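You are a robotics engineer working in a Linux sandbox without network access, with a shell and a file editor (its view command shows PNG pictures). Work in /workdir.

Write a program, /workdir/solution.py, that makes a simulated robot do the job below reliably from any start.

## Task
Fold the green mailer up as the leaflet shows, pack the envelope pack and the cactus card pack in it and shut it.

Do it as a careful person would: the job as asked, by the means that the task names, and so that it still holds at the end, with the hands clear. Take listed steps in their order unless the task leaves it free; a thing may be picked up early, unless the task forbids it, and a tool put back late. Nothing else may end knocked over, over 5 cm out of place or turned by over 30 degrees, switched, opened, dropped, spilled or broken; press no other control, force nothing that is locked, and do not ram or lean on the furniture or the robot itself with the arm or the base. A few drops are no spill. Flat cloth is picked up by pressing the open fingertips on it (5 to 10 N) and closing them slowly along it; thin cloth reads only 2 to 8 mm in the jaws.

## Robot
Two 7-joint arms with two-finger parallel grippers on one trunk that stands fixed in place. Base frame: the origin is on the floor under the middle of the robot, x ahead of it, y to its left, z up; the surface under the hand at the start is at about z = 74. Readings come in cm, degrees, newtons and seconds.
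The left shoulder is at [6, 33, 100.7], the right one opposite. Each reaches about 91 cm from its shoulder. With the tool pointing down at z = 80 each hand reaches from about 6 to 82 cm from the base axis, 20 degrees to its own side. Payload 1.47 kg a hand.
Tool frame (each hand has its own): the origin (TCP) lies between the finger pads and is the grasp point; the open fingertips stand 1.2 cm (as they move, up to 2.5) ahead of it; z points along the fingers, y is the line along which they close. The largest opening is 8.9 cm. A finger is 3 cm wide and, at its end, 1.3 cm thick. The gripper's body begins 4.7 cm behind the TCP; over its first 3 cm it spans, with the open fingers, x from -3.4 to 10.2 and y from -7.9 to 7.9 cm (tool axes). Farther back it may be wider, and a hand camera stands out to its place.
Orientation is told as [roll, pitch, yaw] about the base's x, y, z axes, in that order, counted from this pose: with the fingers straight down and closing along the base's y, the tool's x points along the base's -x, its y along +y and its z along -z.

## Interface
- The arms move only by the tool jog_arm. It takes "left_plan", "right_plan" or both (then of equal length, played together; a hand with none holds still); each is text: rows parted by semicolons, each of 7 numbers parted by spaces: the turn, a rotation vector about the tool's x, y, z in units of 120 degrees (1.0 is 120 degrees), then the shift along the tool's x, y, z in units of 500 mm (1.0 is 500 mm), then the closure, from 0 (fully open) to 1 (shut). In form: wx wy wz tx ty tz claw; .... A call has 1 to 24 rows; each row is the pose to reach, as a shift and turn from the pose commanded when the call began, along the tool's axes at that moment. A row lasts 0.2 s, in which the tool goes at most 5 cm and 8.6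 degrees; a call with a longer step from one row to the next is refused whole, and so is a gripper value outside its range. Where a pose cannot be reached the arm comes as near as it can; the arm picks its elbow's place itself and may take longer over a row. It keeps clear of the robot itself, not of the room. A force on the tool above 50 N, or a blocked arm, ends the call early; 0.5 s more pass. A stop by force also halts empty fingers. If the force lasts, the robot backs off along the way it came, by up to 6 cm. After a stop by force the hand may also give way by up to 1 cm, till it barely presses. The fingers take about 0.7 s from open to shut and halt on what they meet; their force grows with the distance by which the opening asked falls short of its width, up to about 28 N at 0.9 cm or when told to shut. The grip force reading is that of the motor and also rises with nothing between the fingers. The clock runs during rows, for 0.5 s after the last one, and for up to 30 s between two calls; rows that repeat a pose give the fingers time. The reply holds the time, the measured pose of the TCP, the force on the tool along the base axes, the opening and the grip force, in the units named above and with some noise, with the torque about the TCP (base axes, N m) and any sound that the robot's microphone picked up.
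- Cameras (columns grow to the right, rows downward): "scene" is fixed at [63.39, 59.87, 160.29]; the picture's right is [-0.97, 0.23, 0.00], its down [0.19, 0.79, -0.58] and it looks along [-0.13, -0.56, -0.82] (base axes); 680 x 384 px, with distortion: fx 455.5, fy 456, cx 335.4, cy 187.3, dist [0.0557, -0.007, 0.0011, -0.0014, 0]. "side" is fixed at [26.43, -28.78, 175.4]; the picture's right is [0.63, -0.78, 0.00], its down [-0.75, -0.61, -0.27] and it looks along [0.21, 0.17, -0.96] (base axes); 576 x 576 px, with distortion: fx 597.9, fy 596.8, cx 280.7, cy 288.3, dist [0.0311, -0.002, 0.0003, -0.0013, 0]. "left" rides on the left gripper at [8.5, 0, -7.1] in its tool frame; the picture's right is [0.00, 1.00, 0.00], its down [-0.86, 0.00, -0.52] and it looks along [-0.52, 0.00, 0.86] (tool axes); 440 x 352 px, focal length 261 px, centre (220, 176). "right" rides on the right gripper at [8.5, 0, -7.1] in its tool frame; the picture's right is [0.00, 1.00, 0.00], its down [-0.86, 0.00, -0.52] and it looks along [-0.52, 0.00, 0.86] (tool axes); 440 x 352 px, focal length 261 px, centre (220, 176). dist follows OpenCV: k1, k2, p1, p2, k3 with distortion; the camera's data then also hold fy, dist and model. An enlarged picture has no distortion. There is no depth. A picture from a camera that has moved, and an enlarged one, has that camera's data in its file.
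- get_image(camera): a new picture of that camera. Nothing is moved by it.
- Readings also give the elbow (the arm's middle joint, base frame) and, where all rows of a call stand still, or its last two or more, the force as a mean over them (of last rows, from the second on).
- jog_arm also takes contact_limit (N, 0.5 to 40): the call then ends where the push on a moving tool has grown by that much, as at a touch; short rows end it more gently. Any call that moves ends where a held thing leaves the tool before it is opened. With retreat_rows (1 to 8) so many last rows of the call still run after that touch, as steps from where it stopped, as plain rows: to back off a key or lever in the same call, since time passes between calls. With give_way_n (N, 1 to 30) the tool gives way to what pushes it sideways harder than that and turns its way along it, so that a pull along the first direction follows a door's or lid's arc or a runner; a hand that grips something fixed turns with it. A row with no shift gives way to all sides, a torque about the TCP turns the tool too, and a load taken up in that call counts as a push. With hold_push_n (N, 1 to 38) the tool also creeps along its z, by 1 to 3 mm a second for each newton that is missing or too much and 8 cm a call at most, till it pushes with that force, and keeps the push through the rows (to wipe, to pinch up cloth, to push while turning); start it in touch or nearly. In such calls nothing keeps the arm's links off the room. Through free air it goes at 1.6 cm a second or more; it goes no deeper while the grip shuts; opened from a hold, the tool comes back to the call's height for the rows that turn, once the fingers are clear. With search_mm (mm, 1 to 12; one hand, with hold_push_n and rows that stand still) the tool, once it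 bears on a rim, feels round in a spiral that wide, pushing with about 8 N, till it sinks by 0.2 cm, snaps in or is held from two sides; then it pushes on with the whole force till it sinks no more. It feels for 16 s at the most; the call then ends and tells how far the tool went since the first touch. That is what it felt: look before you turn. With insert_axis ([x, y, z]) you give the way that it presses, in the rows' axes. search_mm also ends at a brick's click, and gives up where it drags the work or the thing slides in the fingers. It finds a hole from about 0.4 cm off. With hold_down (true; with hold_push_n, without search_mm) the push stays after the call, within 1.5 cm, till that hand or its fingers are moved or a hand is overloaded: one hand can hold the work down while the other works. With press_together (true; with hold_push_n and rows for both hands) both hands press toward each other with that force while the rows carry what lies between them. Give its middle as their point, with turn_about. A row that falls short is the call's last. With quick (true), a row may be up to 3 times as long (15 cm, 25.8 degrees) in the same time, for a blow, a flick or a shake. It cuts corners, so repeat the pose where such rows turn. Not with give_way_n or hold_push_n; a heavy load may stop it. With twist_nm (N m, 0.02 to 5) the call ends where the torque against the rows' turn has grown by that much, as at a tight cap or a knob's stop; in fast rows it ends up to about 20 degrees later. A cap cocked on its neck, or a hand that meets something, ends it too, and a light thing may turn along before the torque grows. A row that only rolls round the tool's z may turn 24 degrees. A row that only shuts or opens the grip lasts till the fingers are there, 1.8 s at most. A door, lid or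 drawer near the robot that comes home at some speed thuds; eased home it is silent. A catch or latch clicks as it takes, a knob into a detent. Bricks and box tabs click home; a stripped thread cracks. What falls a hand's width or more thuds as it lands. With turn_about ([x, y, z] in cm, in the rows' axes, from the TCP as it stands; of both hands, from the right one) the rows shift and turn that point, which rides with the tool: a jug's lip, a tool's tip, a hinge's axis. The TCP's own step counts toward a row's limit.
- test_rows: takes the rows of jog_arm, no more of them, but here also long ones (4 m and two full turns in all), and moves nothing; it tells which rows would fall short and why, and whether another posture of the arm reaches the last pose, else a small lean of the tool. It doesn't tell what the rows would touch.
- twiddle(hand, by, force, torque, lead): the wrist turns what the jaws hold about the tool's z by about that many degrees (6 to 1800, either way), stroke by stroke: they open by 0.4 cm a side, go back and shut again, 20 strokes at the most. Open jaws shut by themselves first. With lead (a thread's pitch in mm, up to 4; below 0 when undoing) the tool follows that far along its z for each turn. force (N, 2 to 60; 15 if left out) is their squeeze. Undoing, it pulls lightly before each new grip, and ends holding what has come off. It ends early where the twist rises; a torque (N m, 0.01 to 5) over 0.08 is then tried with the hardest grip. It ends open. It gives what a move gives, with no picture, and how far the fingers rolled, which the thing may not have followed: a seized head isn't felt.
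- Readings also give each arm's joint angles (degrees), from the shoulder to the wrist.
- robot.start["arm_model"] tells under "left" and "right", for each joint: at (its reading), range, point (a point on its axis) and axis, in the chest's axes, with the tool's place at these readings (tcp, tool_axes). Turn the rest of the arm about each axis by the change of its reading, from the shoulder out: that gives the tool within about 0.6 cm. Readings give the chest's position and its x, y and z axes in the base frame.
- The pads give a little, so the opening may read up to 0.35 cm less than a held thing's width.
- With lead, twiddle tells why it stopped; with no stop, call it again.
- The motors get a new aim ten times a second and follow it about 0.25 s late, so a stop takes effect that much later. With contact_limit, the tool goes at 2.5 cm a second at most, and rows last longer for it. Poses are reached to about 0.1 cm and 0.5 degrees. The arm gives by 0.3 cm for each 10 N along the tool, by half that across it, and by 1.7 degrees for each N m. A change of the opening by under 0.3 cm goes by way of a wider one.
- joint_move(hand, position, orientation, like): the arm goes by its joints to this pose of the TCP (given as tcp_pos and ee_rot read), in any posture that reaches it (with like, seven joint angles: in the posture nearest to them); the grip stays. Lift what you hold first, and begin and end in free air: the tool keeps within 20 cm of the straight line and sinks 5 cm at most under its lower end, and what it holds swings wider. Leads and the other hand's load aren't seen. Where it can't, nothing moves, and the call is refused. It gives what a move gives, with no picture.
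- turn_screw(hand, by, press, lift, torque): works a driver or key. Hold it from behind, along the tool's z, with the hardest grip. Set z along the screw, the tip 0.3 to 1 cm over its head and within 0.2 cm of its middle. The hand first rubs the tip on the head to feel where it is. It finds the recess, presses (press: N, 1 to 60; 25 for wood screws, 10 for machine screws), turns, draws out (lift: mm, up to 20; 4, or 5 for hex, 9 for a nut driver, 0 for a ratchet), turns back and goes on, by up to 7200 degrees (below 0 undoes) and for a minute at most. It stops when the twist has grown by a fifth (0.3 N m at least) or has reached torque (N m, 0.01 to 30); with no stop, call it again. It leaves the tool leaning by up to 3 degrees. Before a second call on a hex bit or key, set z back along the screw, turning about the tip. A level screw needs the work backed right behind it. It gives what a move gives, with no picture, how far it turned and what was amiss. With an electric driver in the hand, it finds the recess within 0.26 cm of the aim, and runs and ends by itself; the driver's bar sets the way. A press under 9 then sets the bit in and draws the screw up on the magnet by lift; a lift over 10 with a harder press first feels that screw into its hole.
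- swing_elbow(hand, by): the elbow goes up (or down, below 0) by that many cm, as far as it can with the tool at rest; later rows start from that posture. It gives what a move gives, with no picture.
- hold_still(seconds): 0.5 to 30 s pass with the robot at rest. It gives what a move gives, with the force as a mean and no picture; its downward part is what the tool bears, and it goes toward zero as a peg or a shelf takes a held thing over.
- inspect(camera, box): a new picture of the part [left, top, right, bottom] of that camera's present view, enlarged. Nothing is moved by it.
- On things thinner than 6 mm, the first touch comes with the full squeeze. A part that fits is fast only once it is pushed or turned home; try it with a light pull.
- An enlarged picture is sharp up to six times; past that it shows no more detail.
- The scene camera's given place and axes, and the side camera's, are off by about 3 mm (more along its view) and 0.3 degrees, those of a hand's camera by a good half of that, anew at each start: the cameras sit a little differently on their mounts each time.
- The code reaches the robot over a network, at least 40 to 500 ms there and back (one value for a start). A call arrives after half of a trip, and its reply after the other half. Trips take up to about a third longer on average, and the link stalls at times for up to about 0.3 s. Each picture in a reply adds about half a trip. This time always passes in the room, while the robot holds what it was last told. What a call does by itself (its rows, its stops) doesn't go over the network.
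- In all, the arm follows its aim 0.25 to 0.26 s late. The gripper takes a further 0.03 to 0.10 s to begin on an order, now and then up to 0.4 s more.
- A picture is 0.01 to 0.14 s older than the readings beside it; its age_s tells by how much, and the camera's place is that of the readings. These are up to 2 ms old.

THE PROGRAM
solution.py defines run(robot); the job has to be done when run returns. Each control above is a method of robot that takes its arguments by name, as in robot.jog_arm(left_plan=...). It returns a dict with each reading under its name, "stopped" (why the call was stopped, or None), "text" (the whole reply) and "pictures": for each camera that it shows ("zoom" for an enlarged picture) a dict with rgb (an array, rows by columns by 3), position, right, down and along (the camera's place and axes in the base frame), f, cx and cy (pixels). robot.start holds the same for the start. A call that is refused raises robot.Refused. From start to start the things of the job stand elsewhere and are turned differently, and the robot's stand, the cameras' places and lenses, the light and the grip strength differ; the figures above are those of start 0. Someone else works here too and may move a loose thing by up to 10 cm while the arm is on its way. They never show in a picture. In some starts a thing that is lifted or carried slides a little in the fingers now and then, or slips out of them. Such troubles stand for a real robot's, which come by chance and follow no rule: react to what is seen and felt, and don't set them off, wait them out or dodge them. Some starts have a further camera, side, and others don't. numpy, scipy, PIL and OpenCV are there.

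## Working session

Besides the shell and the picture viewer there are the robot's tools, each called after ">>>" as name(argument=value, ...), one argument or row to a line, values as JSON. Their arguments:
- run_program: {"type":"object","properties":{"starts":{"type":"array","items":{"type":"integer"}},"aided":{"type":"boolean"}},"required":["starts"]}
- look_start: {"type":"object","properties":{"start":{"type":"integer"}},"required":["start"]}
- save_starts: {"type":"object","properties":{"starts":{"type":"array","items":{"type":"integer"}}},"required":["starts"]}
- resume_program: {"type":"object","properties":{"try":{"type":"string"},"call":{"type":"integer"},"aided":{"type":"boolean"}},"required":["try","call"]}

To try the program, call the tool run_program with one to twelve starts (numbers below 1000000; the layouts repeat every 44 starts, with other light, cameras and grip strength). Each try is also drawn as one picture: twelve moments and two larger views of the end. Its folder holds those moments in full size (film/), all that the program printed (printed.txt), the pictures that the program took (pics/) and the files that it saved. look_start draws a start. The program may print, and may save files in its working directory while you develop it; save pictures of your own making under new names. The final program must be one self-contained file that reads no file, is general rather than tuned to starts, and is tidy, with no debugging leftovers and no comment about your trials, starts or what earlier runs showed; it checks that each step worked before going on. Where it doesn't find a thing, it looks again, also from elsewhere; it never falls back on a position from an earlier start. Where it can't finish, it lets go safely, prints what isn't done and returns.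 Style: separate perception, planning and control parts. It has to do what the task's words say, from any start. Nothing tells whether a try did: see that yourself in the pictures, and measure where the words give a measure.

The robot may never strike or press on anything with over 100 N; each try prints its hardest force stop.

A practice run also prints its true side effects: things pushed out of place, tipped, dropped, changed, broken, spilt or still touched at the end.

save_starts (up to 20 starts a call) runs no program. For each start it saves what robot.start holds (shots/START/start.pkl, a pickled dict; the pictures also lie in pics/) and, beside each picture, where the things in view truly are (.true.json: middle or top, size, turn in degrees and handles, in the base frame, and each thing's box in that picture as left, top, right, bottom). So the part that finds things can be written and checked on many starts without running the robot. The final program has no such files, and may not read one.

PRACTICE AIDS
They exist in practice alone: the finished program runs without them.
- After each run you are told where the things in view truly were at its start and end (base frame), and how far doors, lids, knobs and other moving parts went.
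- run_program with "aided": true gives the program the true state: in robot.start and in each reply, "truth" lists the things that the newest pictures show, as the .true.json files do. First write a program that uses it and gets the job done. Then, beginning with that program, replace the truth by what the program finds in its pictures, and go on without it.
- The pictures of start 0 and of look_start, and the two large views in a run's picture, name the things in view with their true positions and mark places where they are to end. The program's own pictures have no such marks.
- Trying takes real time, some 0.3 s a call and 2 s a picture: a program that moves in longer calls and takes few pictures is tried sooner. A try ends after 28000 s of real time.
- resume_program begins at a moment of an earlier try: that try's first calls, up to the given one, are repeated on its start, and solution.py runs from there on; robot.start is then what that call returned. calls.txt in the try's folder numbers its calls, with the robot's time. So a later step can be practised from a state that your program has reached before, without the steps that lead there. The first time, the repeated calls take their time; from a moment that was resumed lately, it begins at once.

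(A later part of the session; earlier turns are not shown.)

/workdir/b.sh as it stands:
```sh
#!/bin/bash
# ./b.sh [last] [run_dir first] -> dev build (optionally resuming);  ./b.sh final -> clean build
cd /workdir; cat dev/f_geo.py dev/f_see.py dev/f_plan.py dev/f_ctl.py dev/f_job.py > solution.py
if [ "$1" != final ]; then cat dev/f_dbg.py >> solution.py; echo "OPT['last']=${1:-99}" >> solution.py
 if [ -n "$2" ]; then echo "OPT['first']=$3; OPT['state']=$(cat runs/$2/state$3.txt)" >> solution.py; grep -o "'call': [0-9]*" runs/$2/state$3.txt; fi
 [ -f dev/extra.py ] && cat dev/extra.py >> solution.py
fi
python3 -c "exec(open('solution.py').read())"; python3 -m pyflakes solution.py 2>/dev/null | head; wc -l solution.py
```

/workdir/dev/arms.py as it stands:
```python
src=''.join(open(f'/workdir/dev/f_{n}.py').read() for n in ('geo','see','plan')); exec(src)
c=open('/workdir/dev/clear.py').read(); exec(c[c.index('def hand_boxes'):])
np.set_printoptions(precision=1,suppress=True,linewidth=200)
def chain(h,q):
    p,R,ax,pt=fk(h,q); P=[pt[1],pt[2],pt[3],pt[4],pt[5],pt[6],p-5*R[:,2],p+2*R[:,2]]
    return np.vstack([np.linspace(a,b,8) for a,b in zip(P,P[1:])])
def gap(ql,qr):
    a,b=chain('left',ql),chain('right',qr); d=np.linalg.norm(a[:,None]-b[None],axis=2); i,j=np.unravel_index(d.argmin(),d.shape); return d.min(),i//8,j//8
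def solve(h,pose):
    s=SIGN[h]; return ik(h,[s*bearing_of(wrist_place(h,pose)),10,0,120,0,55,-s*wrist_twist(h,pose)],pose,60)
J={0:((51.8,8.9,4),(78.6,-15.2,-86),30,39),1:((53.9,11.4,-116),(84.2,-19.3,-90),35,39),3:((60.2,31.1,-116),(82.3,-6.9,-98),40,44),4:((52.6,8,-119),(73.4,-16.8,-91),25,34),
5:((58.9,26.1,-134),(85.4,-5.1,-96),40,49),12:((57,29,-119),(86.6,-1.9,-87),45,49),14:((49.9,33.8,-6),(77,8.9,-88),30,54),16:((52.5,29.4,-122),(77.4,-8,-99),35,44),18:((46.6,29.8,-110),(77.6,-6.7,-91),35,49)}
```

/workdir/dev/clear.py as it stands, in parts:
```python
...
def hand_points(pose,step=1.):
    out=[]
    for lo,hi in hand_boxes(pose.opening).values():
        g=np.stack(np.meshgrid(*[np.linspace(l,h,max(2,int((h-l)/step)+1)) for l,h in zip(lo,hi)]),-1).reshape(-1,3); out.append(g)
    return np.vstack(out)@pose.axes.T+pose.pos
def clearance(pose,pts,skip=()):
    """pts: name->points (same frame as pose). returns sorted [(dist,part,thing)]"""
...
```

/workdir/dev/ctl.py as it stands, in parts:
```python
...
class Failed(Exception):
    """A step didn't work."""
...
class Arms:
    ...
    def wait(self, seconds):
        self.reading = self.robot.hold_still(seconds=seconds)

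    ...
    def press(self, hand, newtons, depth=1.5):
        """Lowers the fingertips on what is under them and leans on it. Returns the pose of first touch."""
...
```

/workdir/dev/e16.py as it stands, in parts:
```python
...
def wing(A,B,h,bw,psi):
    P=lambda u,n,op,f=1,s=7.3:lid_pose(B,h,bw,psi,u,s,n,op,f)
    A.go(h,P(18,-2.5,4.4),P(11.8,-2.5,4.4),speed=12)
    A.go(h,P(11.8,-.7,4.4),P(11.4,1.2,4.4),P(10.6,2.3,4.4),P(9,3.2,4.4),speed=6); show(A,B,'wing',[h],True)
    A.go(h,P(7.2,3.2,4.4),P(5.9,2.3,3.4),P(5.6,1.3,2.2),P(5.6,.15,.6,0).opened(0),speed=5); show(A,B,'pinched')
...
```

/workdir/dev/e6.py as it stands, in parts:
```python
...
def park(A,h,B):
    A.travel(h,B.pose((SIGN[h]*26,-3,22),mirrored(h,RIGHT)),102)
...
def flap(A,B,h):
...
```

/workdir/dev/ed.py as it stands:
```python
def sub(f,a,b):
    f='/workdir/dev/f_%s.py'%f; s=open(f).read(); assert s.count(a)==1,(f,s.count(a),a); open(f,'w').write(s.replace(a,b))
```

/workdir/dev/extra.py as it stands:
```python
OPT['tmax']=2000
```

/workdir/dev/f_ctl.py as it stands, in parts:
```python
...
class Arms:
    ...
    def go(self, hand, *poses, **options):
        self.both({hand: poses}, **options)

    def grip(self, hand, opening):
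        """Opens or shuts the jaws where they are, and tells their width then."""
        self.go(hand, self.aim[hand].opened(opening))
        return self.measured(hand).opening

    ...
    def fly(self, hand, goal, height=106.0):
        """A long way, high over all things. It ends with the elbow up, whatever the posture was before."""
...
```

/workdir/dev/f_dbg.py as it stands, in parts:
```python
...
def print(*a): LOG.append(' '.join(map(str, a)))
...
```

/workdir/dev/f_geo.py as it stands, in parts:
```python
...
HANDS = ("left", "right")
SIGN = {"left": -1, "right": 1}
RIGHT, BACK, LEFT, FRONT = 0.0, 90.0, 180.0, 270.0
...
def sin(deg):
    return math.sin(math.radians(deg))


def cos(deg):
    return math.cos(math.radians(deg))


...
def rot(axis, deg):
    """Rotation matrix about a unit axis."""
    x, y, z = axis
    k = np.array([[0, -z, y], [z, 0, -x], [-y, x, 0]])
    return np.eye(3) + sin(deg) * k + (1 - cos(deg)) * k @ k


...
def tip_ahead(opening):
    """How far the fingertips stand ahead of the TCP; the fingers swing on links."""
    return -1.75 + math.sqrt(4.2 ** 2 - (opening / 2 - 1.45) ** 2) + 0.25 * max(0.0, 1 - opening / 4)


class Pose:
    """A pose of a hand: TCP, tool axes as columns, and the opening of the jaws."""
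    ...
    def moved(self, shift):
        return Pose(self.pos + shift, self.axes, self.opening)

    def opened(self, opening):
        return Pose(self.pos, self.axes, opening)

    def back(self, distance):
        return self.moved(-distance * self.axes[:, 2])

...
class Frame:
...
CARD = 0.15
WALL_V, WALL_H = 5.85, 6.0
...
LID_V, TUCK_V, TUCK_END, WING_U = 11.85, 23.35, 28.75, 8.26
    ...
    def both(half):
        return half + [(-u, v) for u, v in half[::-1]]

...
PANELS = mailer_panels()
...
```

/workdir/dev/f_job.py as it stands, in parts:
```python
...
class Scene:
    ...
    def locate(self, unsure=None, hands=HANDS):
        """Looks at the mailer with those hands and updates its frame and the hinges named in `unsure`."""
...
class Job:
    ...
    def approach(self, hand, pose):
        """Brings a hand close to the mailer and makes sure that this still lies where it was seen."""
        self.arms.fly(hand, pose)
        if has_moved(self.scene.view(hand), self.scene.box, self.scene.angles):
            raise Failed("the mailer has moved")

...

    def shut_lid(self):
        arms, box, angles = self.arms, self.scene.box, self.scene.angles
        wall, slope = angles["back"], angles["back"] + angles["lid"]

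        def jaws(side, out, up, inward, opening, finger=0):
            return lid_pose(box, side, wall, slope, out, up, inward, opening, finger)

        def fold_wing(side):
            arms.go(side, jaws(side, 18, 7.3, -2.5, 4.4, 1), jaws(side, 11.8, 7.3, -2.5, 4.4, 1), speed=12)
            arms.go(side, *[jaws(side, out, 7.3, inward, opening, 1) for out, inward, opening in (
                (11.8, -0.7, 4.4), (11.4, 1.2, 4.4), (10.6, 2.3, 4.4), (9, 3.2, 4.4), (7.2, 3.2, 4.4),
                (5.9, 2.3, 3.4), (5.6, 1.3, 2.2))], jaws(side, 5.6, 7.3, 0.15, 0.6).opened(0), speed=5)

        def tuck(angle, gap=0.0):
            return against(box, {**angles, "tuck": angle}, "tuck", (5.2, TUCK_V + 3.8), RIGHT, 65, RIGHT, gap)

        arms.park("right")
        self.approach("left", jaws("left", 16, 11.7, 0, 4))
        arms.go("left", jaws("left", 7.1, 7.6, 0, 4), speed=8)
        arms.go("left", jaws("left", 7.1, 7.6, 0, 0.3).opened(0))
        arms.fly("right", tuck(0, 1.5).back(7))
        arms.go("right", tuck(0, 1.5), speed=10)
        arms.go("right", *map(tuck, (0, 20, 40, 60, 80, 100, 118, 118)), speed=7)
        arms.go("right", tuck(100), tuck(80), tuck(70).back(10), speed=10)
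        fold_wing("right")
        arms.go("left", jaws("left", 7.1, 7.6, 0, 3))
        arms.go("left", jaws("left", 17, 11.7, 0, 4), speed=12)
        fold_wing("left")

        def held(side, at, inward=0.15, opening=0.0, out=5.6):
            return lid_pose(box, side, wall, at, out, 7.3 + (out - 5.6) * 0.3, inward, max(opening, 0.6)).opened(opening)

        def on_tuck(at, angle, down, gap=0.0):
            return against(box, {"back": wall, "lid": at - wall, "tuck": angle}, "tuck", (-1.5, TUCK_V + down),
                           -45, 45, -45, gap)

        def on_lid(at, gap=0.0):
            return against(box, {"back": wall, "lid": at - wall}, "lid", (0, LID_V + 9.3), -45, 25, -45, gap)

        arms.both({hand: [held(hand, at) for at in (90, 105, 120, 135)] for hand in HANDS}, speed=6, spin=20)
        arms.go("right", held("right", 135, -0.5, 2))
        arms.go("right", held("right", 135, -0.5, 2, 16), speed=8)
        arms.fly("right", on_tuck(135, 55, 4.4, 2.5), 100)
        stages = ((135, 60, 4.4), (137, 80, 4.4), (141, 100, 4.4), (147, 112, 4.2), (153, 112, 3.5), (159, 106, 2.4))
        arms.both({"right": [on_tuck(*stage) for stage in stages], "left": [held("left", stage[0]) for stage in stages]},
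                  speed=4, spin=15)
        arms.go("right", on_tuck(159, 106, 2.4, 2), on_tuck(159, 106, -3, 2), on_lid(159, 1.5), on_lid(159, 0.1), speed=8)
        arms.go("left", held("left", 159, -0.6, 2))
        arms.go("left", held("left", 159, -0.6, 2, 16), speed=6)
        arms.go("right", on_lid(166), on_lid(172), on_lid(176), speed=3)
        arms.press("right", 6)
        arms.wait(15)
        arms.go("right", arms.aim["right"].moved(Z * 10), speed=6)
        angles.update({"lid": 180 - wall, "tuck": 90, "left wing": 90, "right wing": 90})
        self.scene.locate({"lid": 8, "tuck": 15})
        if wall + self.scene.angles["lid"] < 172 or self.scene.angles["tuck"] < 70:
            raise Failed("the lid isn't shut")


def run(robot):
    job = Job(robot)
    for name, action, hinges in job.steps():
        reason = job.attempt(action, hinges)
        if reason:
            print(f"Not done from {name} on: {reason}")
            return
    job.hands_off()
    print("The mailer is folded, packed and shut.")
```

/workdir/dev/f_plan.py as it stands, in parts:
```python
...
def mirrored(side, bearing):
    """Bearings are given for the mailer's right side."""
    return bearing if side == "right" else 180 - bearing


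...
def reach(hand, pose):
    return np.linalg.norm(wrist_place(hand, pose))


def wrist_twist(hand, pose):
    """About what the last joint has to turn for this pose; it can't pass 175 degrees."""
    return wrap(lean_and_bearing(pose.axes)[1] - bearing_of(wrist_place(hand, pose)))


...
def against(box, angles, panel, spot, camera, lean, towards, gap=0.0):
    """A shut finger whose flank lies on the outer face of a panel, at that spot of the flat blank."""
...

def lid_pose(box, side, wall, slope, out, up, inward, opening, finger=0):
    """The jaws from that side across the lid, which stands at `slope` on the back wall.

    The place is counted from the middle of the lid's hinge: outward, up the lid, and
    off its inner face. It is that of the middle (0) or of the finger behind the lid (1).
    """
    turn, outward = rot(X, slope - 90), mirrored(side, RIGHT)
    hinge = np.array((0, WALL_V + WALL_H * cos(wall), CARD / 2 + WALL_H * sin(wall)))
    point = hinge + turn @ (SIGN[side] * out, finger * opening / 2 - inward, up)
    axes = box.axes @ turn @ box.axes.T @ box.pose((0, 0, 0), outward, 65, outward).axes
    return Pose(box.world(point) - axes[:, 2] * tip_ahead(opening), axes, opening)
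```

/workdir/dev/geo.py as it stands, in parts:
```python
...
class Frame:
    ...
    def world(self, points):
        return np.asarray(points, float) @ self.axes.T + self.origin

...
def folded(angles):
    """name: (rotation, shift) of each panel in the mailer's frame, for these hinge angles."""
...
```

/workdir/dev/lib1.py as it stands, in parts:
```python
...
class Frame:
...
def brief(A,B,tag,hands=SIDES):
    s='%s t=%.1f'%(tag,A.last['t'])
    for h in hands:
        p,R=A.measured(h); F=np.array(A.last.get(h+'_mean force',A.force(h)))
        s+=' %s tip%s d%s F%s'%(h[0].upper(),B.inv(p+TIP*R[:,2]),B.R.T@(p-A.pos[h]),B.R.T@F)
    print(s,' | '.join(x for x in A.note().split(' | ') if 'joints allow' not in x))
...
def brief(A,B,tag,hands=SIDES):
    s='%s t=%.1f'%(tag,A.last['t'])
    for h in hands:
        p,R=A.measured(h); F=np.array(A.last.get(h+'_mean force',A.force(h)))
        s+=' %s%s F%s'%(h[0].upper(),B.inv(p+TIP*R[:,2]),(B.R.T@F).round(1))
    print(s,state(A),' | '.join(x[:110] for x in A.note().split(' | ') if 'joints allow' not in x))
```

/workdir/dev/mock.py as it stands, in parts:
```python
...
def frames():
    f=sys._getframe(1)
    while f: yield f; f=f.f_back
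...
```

```bash
cd /workdir; cat > dev/tk.py <<'E'
exec(open('/workdir/dev/arms.py').read())
def poly_points(P,step=.3):
    q=P[:,:2].astype(np.float32)
    g=np.stack(np.meshgrid(np.arange(q[:,0].min(),q[:,0].max(),step*2),np.arange(q[:,1].min(),q[:,1].max(),step*2)),-1).reshape(-1,2)
    g=np.array([p for p in g if cv2.pointPolygonTest(q,(float(p[0]),float(p[1])),False)>=0]).reshape(-1,2)
    pts=[np.c_[g,np.zeros(len(g))]]
    for i in range(len(P)):
        a,b=P[i],P[(i+1)%len(P)]; pts.append(np.linspace(a,b,max(2,int(np.linalg.norm(b-a)/step))))
    return np.vstack(pts)
FLAT={n:poly_points(np.c_[np.array(p[3],float),np.zeros(len(p[3]))]) for n,p in PANELS.items()}
def pp(box,angles): return {n:box.world(FLAT[n]@r.T+t) for n,(r,t) in folded(angles).items()}
BASE={'front':90,'back':87,'lid':-6}
for s in HANDS: BASE.update({s+' outer':90,s+' top':88,s+' inner':92,s+' back ear':90,s+' front ear':90})
if __name__=='__main__':
  for bx,by in ((44,3),(50,3),(54,3),(44,5)):
    box=Frame(bx,by,-90); L=lid_pose(box,'left',87,81,7.1,7.6,0,.3); ql=solve('left',L)[0]
    for u,r,lean,tw in ((-2,4.2,28,0),(-3,4.2,25,0),(-2,4.2,30,-15)):
      for a in (0,60,118):
        A={**BASE,'tuck':a}; P=against(box,A,'tuck',(u,TUCK_V+r),RIGHT,lean,tw); pts=pp(box,A); pts['L']=hand_points(L)
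        q,e=solve('right',P)[:2]
        print(bx,by,u,lean,tw,a,'reach %.0f twist %.0f'%(reach('right',P),wrist_twist('right',P)),'gap %.1f'%gap(ql,q)[0],q.round(),brief(clearance(P,pts,[('pad','tuck'),('finger','tuck')]),3))
E
python3 dev/tk.py 2>&1 | head -40
```

```text
44 3 -2 28 0 0 reach 58 twist -118 gap 10.2 [ 26.  17.   5. 101.  29.  51. 104.] joint+/tuck 1.3, pad+/lid 3.5, pad+/left wing 7.2
44 3 -2 28 0 60 reach 53 twist -120 gap 9.7 [ 29.   9.   5. 112.  31.  47. 104.] joint+/tuck 2.8, pad-/lid 3.3, pad-/left wing 7.0
44 3 -2 28 0 118 reach 51 twist -121 gap 7.7 [ 30.   9.   6. 118.  34.  41. 101.] finger-/lid 2.9, joint-/tuck 2.9, camera/right wing 4.0
44 3 -3 25 0 0 reach 59 twist -120 gap 9.7 [ 28.  18.   5.  98.  25.  53. 109.] joint+/tuck 1.5, pad+/lid 3.6, pad+/left wing 6.5
44 3 -3 25 0 60 reach 55 twist -123 gap 9.1 [ 31.  10.   4. 109.  26.  48. 109.] joint+/tuck 2.9, pad-/lid 3.3, pad-/left wing 6.2
44 3 -3 25 0 118 reach 52 twist -124 gap 6.9 [ 32.  11.   5. 115.  29.  42. 107.] finger-/lid 2.9, joint-/tuck 3.0, pad-/L 4.0
44 3 -2 30 -15 0 reach 55 twist -119 gap 10.3 [ 27.  12.   5. 109.  30.  40. 102.] joint+/tuck 1.0, pad+/lid 3.6, camera/right wing 7.0
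44 3 -2 30 -15 60 reach 50 twist -122 gap 9.7 [ 32.   5.   4. 120.  32.  36. 103.] joint+/tuck 2.6, pad-/lid 3.3, pad-/left wing 7.1
44 3 -2 30 -15 118 reach 48 twist -123 gap 7.7 [ 33.   6.   6. 125.  36.  29.  99.] finger-/lid 3.0, joint-/tuck 3.2, camera/right wing 4.4
50 3 -2 28 0 0 reach 63 twist -115 gap 10.2 [ 22.  27.   6.  86.  27.  57. 104.] joint+/tuck 1.3, pad+/lid 3.5, pad+/left wing 7.2
50 3 -2 28 0 60 reach 58 twist -117 gap 9.7 [ 25.  18.   5.  99.  29.  52. 104.] joint+/tuck 2.8, pad-/lid 3.3, pad-/left wing 7.0
50 3 -2 28 0 118 reach 56 twist -118 gap 7.7 [ 25.  18.   6. 106.  31.  45. 101.] finger-/lid 2.9, joint-/tuck 2.9, camera/right wing 4.0
50 3 -3 25 0 0 reach 64 twist -117 gap 9.7 [ 25.  29.   5.  82.  23.  59. 109.] joint+/tuck 1.5, pad+/lid 3.6, pad+/left wing 6.5
50 3 -3 25 0 60 reach 59 twist -119 gap 9.1 [ 27.  20.   5.  96.  25.  53. 108.] joint+/tuck 2.9, pad-/lid 3.3, pad-/left wing 6.2
50 3 -3 25 0 118 reach 57 twist -120 gap 6.9 [ 28.  20.   6. 103.  27.  47. 106.] finger-/lid 2.9, joint-/tuck 3.0, pad-/L 4.0
50 3 -2 30 -15 0 reach 60 twist -116 gap 10.3 [ 24.  22.   6.  95.  28.  44. 102.] joint+/tuck 1.0, pad+/lid 3.6, camera/right wing 7.0
50 3 -2 30 -15 60 reach 55 twist -119 gap 9.7 [ 27.  14.   6. 108.  30.  40. 102.] joint+/tuck 2.6, pad-/lid 3.3, pad-/left wing 7.1
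50 3 -2 30 -15 118 reach 53 twist -119 gap 7.7 [ 27.  14.   7. 114.  33.  33.  98.] finger-/lid 3.0, joint-/tuck 3.2, camera/right wing 4.4
54 3 -2 28 0 0 reach 66 twist -113 gap 10.2 [ 21.  35.   6.  73.  25.  62. 106.] joint+/tuck 1.3, pad+/lid 3.5, pad+/left wing 7.2
54 3 -2 28 0 60 reach 62 twist -115 gap 9.7 [ 23.  25.   6.  89.  27.  55. 104.] joint+/tuck 2.8, pad-/lid 3.3, pad-/left wing 7.0
54 3 -2 28 0 118 reach 59 twist -116 gap 7.7 [ 23.  25.   7.  96.  29.  49. 101.] finger-/lid 2.9, joint-/tuck 2.9, camera/right wing 4.0
54 3 -3 25 0 0 reach 67 twist -115 gap 9.7 [ 23.  38.   5.  68.  21.  64. 109.] joint+/tuck 1.5, pad+/lid 3.6, pad+/left wing 6.5
54 3 -3 25 0 60 reach 63 twist -117 gap 9.1 [ 25.  27.   5.  86.  23.  57. 108.] joint+/tuck 2.9, pad-/lid 3.3, pad-/left wing 6.2
54 3 -3 25 0 118 reach 60 twist -118 gap 6.9 [ 26.  26.   6.  93.  25.  50. 106.] finger-/lid 2.9, joint-/tuck 3.0, pad-/L 4.0
54 3 -2 30 -15 0 reach 63 twist -114 gap 10.3 [ 22.  30.   6.  84.  26.  48. 103.] joint+/tuck 1.0, pad+/lid 3.6, camera/right wing 7.0
54 3 -2 30 -15 60 reach 58 twist -117 gap 9.7 [ 24.  20.   6.  99.  28.  43. 102.] joint+/tuck 2.6, pad-/lid 3.3, pad-/left wing 7.1
54 3 -2 30 -15 118 reach 56 twist -117 gap 7.7 [ 24.  20.   7. 105.  31.  36.  98.] finger-/lid 3.0, joint-/tuck 3.2, camera/right wing 4.4
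44 5 -2 28 0 0 reach 59 twist -119 gap 10.2 [ 27.  18.   5.  99.  28.  51. 106.] joint+/tuck 1.3, pad+/lid 3.5, pad+/left wing 7.2
44 5 -2 28 0 60 reach 54 twist -122 gap 9.7 [ 31.  11.   5. 110.  30.  47. 107.] joint+/tuck 2.8, pad-/lid 3.3, pad-/left wing 7.0
44 5 -2 28 0 118 reach 52 twist -123 gap 7.7 [ 31.  11.   6. 116.  33.  40. 104.] finger-/lid 2.9, joint-/tuck 2.9, camera/right wing 4.0
44 5 -3 25 0 0 reach 60 twist -121 gap 9.7 [ 30.  20.   5.  95.  24.  53. 111.] joint+/tuck 1.5, pad+/lid 3.6, pad+/left wing 6.5
44 5 -3 25 0 60 reach 56 twist -124 gap 9.1 [ 33.  13.   4. 107.  26.  48. 112.] joint+/tuck 2.9, pad-/lid 3.3, pad-/left wing 6.2
44 5 -3 25 0 118 reach 53 twist -125 gap 6.9 [ 34.  13.   5. 113.  28.  42. 109.] finger-/lid 2.9, joint-/tuck 3.0, pad-/L 4.0
44 5 -2 30 -15 0 reach 56 twist -121 gap 10.3 [ 29.  14.   5. 107.  29.  39. 105.] joint+/tuck 1.0, pad+/lid 3.6, camera/right wing 7.0
44 5 -2 30 -15 60 reach 51 twist -124 gap 9.7 [ 33.   7.   5. 117.  31.  35. 106.] joint+/tuck 2.6, pad-/lid 3.3, pad-/left wing 7.1
44 5 -2 30 -15 118 reach 49 twist -125 gap 7.7 [ 34.   8.   6. 123.  35.  29. 102.] finger-/lid 3.0, joint-/tuck 3.2, camera/right wing 4.4
```

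```bash
cd /workdir; python3 - <<'E'
exec(open('/workdir/dev/ed.py').read())
s=open('dev/f_plan.py').read(); s=s[:s.index('def lid_pose(')]
s+='''def lid_slope(angles):
    return angles["back"] + angles["lid"]


def at_slope(angles, slope, **others):
    return {**angles, "lid": slope - angles["back"], **others}


def lid_pose(box, angles, side, out, up, inward, opening):
    """The jaws from that side across the lid, counted from the middle of its hinge: outward, up and off its inner face."""
    wall, turn, outward = angles["back"], rot(X, lid_slope(angles) - 90), mirrored(side, RIGHT)
    hinge = np.array((0, WALL_V + WALL_H * cos(wall), CARD / 2 + WALL_H * sin(wall)))
    axes = box.axes @ turn @ box.axes.T @ box.pose((0, 0, 0), outward, 65, outward).axes
    return Pose(box.world(hinge + turn @ (SIGN[side] * out, -inward, up)) - axes[:, 2] * tip_ahead(opening), axes, opening)


def wing_way(box, angles, side):
    """From behind the wing and round with it, till the jaws clamp it flat on the lid."""
    stages = ((18, -2.5, 4.4), (11.8, -2.5, 4.4), (11.8, -0.7, 4.4), (11.4, 1.2, 4.4), (10.6, 2.3, 4.4), (9, 3.2, 4.4),
              (7.2, 3.2, 4.4), (5.9, 2.3, 3.4), (5.6, 1.3, 2.2))
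    return [lid_pose(box, angles, side, out, 7.3, front - opening / 2, opening)
            for out, front, opening in stages] + [lid_pose(box, angles, side, 5.6, 7.3, -0.15, 0.6).opened(0)]


def wing_clamp(box, angles, side, slope):
    return lid_pose(box, at_slope(angles, slope), side, 5.6, 7.3, 0.15, 0.6).opened(0)


def wing_release(box, angles, side, slope, inward):
    """The jaws open, and slide off the lid's side."""
    return [lid_pose(box, at_slope(angles, slope), side, out, up, inward, 2) for out, up in ((5.6, 7.3), (16, 10.4))]


def tuck_crease(box, angles, angle, gap=0.0):
    """A finger on the tuck flap of the upright lid. It is near the left hand, or the mailer would turn in that."""
    return against(box, {**angles, "tuck": angle}, "tuck", (-2, TUCK_V + 4.2), RIGHT, 28, RIGHT, gap)


def tuck_push(box, angles, slope, angle, down, gap=0.0):
    """A finger on the tuck flap of the sinking lid, that far from its hinge."""
    return against(box, at_slope(angles, slope, tuck=angle), "tuck", (-1.5, TUCK_V + down), -45, 45, -45, gap)


def lid_push(box, angles, slope, gap=0.0):
    return against(box, at_slope(angles, slope), "lid", (0, LID_V + 9.3), -45, 25, -45, gap)
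'''
open('dev/f_plan.py','w').write(s)
s=open('dev/f_job.py').read(); a=s.index('    def shut_lid(self):'); b=s.index('def run(robot):')
s=s[:a]+'''    def shut_lid(self):
        scene = self.scene
        self.crease_tuck()
        self.fold_wings()
        self.lower_lid()
        scene.locate({"lid": 8, "tuck": 15})
        if lid_slope(scene.angles) < 172 or scene.angles["tuck"] < 70:
            raise Failed("the lid isn't shut")

    def crease_tuck(self):
        """The left hand takes the lid by its flat wing and keeps it; the right one bends the tuck flap."""
        arms, scene, box, angles = self.arms, self.scene, self.scene.box, self.scene.angles
        arms.park("right")
        self.approach("left", lid_pose(box, angles, "left", 16, 11.7, 0, 4))
        arms.go("left", lid_pose(box, angles, "left", 7.1, 7.6, 0, 4), speed=8)
        arms.go("left", lid_pose(box, angles, "left", 7.1, 7.6, 0, 0.3).opened(0))
        arms.fly("right", tuck_crease(box, angles, 0, 1.5))
        arms.go("right", *[tuck_crease(box, angles, angle) for angle in (0, 20, 40, 60, 80, 100, 118, 118)], speed=5)
        arms.go("right", *[tuck_crease(box, angles, angle) for angle in (100, 80)], tuck_crease(box, angles, 70).back(6),
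                speed=10)
        angles["tuck"] = 45
        scene.locate({"tuck": 25}, ["right"])
        if scene.angles["tuck"] < 30:
            raise Failed("the tuck flap isn't creased")

    def fold_wings(self):
        """Each hand in turn holds the lid while the other folds a wing. Both end with their wing clamped."""
        arms, box, angles = self.arms, self.scene.box, self.scene.angles
        right, left = wing_way(box, angles, "right"), wing_way(box, angles, "left")
        arms.fly("right", right[0])
        arms.go("right", right[1], speed=12)
        arms.go("right", *right[2:], speed=5)
        arms.grip("left", 3)
        arms.go("left", lid_pose(box, angles, "left", 17, 11.7, 0, 4), *left[:2], speed=12)
        arms.go("left", *left[2:], speed=5)
        angles.update({"left wing": 100, "right wing": 100})

    def lower_lid(self):
        """The left hand lowers the lid while the right one steers the tuck flap in and then presses the lid home."""
        arms, box, angles = self.arms, self.scene.box, self.scene.angles

        def release(hand, slope, inward):
            for pose in wing_release(box, angles, hand, slope, inward):
                arms.go(hand, pose, speed=7)

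        arms.both({hand: [wing_clamp(box, angles, hand, slope) for slope in (90, 105, 120, 135)] for hand in HANDS},
                  speed=6, spin=20)
        release("right", 135, -0.5)
        arms.fly("right", tuck_push(box, angles, 135, 55, 4.4, 2.5), 100)
        stages = ((135, 60, 4.4), (137, 80, 4.4), (141, 100, 4.4), (147, 112, 4.2), (153, 112, 3.5), (159, 106, 2.4))
        arms.both({"right": [tuck_push(box, angles, *stage) for stage in stages],
                   "left": [wing_clamp(box, angles, "left", stage[0]) for stage in stages]}, speed=4, spin=15)
        arms.go("right", *[tuck_push(box, angles, 159, 106, down, 2) for down in (2.4, -3)],
                *[lid_push(box, angles, 159, gap) for gap in (1.5, 0.1)], speed=8)
        release("left", 159, -0.6)
        arms.go("right", *[lid_push(box, angles, slope) for slope in (166, 172, 176)], speed=3)
        arms.press("right", 6)
        arms.wait(15)
        arms.go("right", arms.aim["right"].moved(Z * 10), speed=6)
        self.scene.angles = at_slope(angles, 180, tuck=90)


'''+s[b:]
open('dev/f_job.py','w').write(s)
E
cat > /tmp/chk.py <<'E'
exec(open('/workdir/dev/old_plan_048.py').read().join([open('/workdir/dev/f_geo.py').read(),'']))
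old=lid_pose
exec(open('/workdir/dev/f_plan.py').read())
box=Frame(50,3,-90); A={'back':86,'lid':-5}
W=wing_way(box,A,'right')
print(np.abs(W[4].pos-old(box,'right',86,81,10.6,7.3,2.3,4.4,1).pos).max(), np.abs(W[-1].pos-old(box,'right',86,81,5.6,7.3,.15,.6,1).pos).max(), np.abs(wing_clamp(box,A,'left',135).pos-old(box,'left',86,135,5.6,7.3,.15,.6).pos).max())
E
python3 /tmp/chk.py; echo "OPT['tmax']=3000" > dev/extra.py; ./b.sh; cat dev/mock.py | head -20
```

```text
0.0 0.0 0.0
1745 solution.py
"""Dry run of solution.py on a kinematic mock (catches code errors, too-long rows, far or twisted poses)."""
import os,sys,json,glob
os.makedirs('/tmp/mock',exist_ok=True); src=open('/workdir/solution.py').read(); os.chdir('/tmp/mock'); exec(src)
OPT['state']=None; OPT['first']=0; OPT['last']=99
class R:
    class Refused(Exception): pass
    def __init__(s):
        s.p={h:WORLD.pose((44,-SIGN[h]*15,26),180,opening=8.9) for h in HANDS}; s.t=0; s.F={h:0 for h in HANDS}; s.start=s.r(); s.warn=set()
    def r(s,stop=None):
        d={'t':s.t,'stopped':stop,'text':'heard: click, click' if any(f.f_code.co_name=='latch' for f in frames()) else '','pictures':{}}
        names=[f.f_code.co_name for f in frames()]
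        for h,p in s.p.items():
            w=p.opening if p.opening>.05 else 5.6 if h=='right' and ('pick' in names or 'carry' in names) else .2
            d.update({h+'_tcp_pos':list(p.pos),h+'_ee_rot':list(Rotation.from_matrix(p.axes@TOOL_DOWN).as_euler('xyz',degrees=True)),h+'_grip_width':w,h+'_grasp_force':0,h+'_ft_force':[0,0,0],h+'_torque':[0,0,0],h+'_joint angles':[0]*6+[-SIGN[h]*wrist_twist(h,p)]})
        return d
    def chk(s,h,p):
        d,tw=np.linalg.norm(wrist_place(h,p)),wrist_twist(h,p)
        if d>68 or abs(tw)>150:
            f=next(f for f in frames() if type(f.f_locals.get('self')).__name__ in('Job','Scene')); k=(f.f_code.co_name,f.f_lineno,h)
            if k not in s.warn: s.warn.add(k); builtins.print('  warn',*k,'reach %.0f twist %.0f'%(d,tw))
```

```bash
cd /workdir; timeout 500 python3 dev/mock.py 2>&1 | tail -15
```

```text
layout 1
Not done from making room on: the envelope pack couldn't be picked up
  calls 164 t=294 ['!!!! pick:1221 < make_room:1199 Failed("the envelope pack couldn\'t be picked up")', '!!!! pick:1221 < make_room:1199 Failed("the envelope pack couldn\'t be picked up")', '!!!! pick:1221 < make_room:1199 Failed("the envelope pack couldn\'t be picked up")', '!!!! pick:1221 < make_room:1199 Failed("the envelope pack couldn\'t be picked up")']
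layout 12
  warn pick 1212 right reach 70 twist 1
  warn hands_off 1181 right reach 69 twist 1
Not done from making room on: the envelope pack couldn't be picked up
  calls 164 t=294 ['!!!! pick:1221 < make_room:1199 Failed("the envelope pack couldn\'t be picked up")', '!!!! pick:1221 < make_room:1199 Failed("the envelope pack couldn\'t be picked up")', '!!!! pick:1221 < make_room:1199 Failed("the envelope pack couldn\'t be picked up")', '!!!! pick:1221 < make_room:1199 Failed("the envelope pack couldn\'t be picked up")']
layout 14
Not done from making room on: the envelope pack couldn't be picked up
  calls 164 t=294 ['!!!! pick:1221 < make_room:1199 Failed("the envelope pack couldn\'t be picked up")', '!!!! pick:1221 < make_room:1199 Failed("the envelope pack couldn\'t be picked up")', '!!!! pick:1221 < make_room:1199 Failed("the envelope pack couldn\'t be picked up")', '!!!! pick:1221 < make_room:1199 Failed("the envelope pack couldn\'t be picked up")']
layout 10
Not done from making room on: the envelope pack couldn't be picked up
  calls 164 t=294 ['!!!! pick:1221 < make_room:1199 Failed("the envelope pack couldn\'t be picked up")', '!!!! pick:1221 < make_room:1199 Failed("the envelope pack couldn\'t be picked up")', '!!!! pick:1221 < make_room:1199 Failed("the envelope pack couldn\'t be picked up")', '!!!! pick:1221 < make_room:1199 Failed("the envelope pack couldn\'t be picked up")']
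```

```bash
cd /workdir; sed -n 20,51p dev/mock.py
```

```text
            if k not in s.warn: s.warn.add(k); builtins.print('  warn',*k,'reach %.0f twist %.0f'%(d,tw))
    def jog_arm(s,**k):
        for h in HANDS:
            if h+'_plan' in k:
                a=last=s.p[h]; rows=k[h+'_plan'].split(';'); assert len(rows)<=24
                for row in rows:
                    v=np.array(row.split(),float); p=Pose(a.pos+a.axes@v[3:6]*50,a.axes@Rotation.from_rotvec(v[:3]*120,degrees=True).as_matrix(),8.9*(1-v[6]))
                    assert np.linalg.norm(p.pos-last.pos)<5 and turn_between(p.axes,last.axes)<8.6; last=p; s.chk(h,p)
                s.p[h]=p
        s.t+=.2*len(rows)+.5
        return s.r('contact' if 'contact_limit' in k else None)
    def joint_move(s,hand,position,orientation,like):
        s.p[hand]=Pose(position,Rotation.from_euler('xyz',orientation,degrees=True).as_matrix()@TOOL_DOWN,s.p[hand].opening); s.t+=4; s.chk(hand,s.p[hand]); return s.r()
    def hold_still(s,seconds): s.t+=seconds; return s.r()
def frames():
    f=sys._getframe(1)
    while f: yield f; f=f.f_back
J={1:((53.9,11.4,-116),(84.2,-19.3,-90),35,39),12:((57,29,-119),(86.6,-1.9,-87),45,49),14:((49.9,33.8,-6),(77,8.9,-88),30,54),10:((43.7,13.9,-79),(73.9,-19,-90),25,39)}
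Scene.view=lambda s,h:h
for n,(b,st,e,L) in J.items():
    LOG.clear(); G.update(calls=0,pulled=0); sc=lambda:G['job'].scene
    find_table=lambda v:Table(e,L); find_blank=lambda v:sc().box or Frame(*b)
    def find_stand(v,t,g,s):
        if sc().stand and _pi(Frame(*b),Frame(*st),t) and G['pulled']==0 and sc().box.distance(Frame(*b))>1: G['pulled']=1; return Frame(*st).shifted(sc().box.origin-Frame(*b).origin)
        return sc().stand or Frame(*st)
    fit_mailer=lambda v,g,a,u,*s,**k:(g,dict(a),0.)
    def find_pack(v,p,*a,**k):
        names=[f.f_code.co_name for f in frames()]
        if 'set_down' in names: return next(f for f in frames() if f.f_code.co_name=='set_down').f_locals['place']
        return sc().packs.get(p) or Frame(e+10+15*PACKS.index(p),L-55 if 'bring_box' not in names else -28,30)
    has_moved=lambda *a:False
    r=R(); builtins.print('layout',n); run(r); builtins.print('  calls',G['calls'],'t=%.0f'%r.t,[l for l in LOG if l.startswith('!!')])
```

```bash
cd /workdir; python3 - <<'E'
s=open('dev/mock.py').read()
s=s.replace("s.r('contact' if 'contact_limit' in k else None)","s.r('contact' if 'contact_limit' in k and not {'pick','latch'}&{f.f_code.co_name for f in frames()} else None)")
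s=s.replace("J={1:((53.9,11.4,-116),(84.2,-19.3,-90),35,39),12:((57,29,-119),(86.6,-1.9,-87),45,49),14:((49.9,33.8,-6),(77,8.9,-88),30,54),10:","J={8:((62.2,20.2,-79),(91,-10,-90),45,44),10:")
open('dev/mock.py','w').write(s)
E
timeout 500 python3 dev/mock.py 2>&1 | tail -15 | cut -c1-300
```

```text
  warn fold_ears 1432 right reach 39 twist -150
  warn fold_ears 1434 right reach 41 twist -171
  warn fold_ears 1431 right reach 41 twist -150
  warn fold_ears 1432 left reach 38 twist 154
  warn fold_ears 1434 left reach 39 twist 163
  warn carry 1227 right reach 41 twist 152
  warn lower_lid 1608 right reach 37 twist 179
  warn lower_lid 1610 right reach 35 twist 180
  warn lower_lid 1612 right reach 34 twist 179
  warn lower_lid 1615 right reach 44 twist -175
  warn lower_lid 1616 right reach 43 twist -175
  warn lower_lid 1618 right reach 43 twist -175
  warn look 1063 right reach 46 twist -175
The mailer is folded, packed and shut.
  calls 356 t=750 []
```

```bash
cd /workdir; timeout 500 python3 dev/mock.py 2>&1 | cut -c1-200; python3 - <<'E'
import re,glob
for f in sorted(glob.glob('/workdir/runs/05[48]_start*/state2.txt')+glob.glob('/workdir/runs/04[78]_start*/state2.txt')):
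    s=open(f).read(); t=re.findall(r"'table': \('T', ([^)]*)\)",s); h=re.findall(r"'stand_home': \('F', ([^)]*)\)",s)
    print(f.split('/')[-2], [round(float(x)) for x in t[0].split(',')], [round(float(x)) for x in h[0].split(',')])
E
```

```text
layout 8
  warn slide 1273 left reach 72 twist 21
  warn fold_ears 1432 right reach 44 twist -160
  warn fold_ears 1434 right reach 45 twist -169
  warn fold_ears 1432 left reach 42 twist 153
  warn fold_ears 1434 left reach 42 twist 161
  warn carry 1227 right reach 44 twist 154
  warn crease_tuck 1576 right reach 70 twist -113
  warn lower_lid 1608 right reach 40 twist -176
  warn lower_lid 1610 right reach 38 twist -176
  warn lower_lid 1612 right reach 36 twist -176
  warn lower_lid 1615 right reach 48 twist -172
  warn lower_lid 1616 right reach 46 twist -172
  warn lower_lid 1618 right reach 46 twist -172
  warn look 1063 right reach 49 twist -172
The mailer is folded, packed and shut.
  calls 483 t=996 []
layout 10
  warn fold_ears 1432 right reach 39 twist -150
  warn fold_ears 1434 right reach 41 twist -171
  warn fold_ears 1431 right reach 41 twist -150
  warn fold_ears 1432 left reach 38 twist 154
  warn fold_ears 1434 left reach 39 twist 163
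  warn carry 1227 right reach 41 twist 152
  warn lower_lid 1608 right reach 37 twist 179
  warn lower_lid 1610 right reach 35 twist 180
  warn lower_lid 1612 right reach 34 twist 179
  warn lower_lid 1615 right reach 44 twist -175
  warn lower_lid 1616 right reach 43 twist -175
  warn lower_lid 1618 right reach 43 twist -175
  warn look 1063 right reach 46 twist -175
The mailer is folded, packed and shut.
  calls 356 t=750 []
047_start0 [30, 39] [79, -15, -87]
047_start1 [35, 39] [84, -19, -90]
047_start3 [40, 44] [82, -7, -98]
047_start7 [35, 44] [84, -14, -90]
048_start10 [25, 39] [74, -19, -90]
048_start12 [45, 49] [87, -2, -87]
048_start14 [30, 54] [77, 9, -88]
048_start16 [35, 44] [78, -8, -99]
048_start3 [40, 44] [82, -7, -98]
048_start4 [25, 34] [73, -17, -91]
048_start6 [40, 44] [87, -15, -94]
048_start8 [40, 44] [89, -15, -92]
054_start12 [45, 49] [87, -2, -87]
054_start14 [30, 54] [77, 9, -88]
054_start3 [40, 44] [82, -7, -98]
054_start5 [40, 49] [86, -5, -96]
058_start11 [45, 39] [91, -13, -91]
058_start12 [45, 49] [87, -2, -88]
058_start8 [40, 44] [89, -15, -92]
058_start9 [35, 49] [83, -11, -92]
```

```bash
cd /workdir; python3 - <<'E'
exec(open('/workdir/dev/ed.py').read())
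sub('plan','(-2, TUCK_V + 4.2), RIGHT, 28, RIGHT, gap)','(-2, TUCK_V + 4.2), RIGHT, 30, -12, gap)')
E
./b.sh
```

```text
1745 solution.py
```

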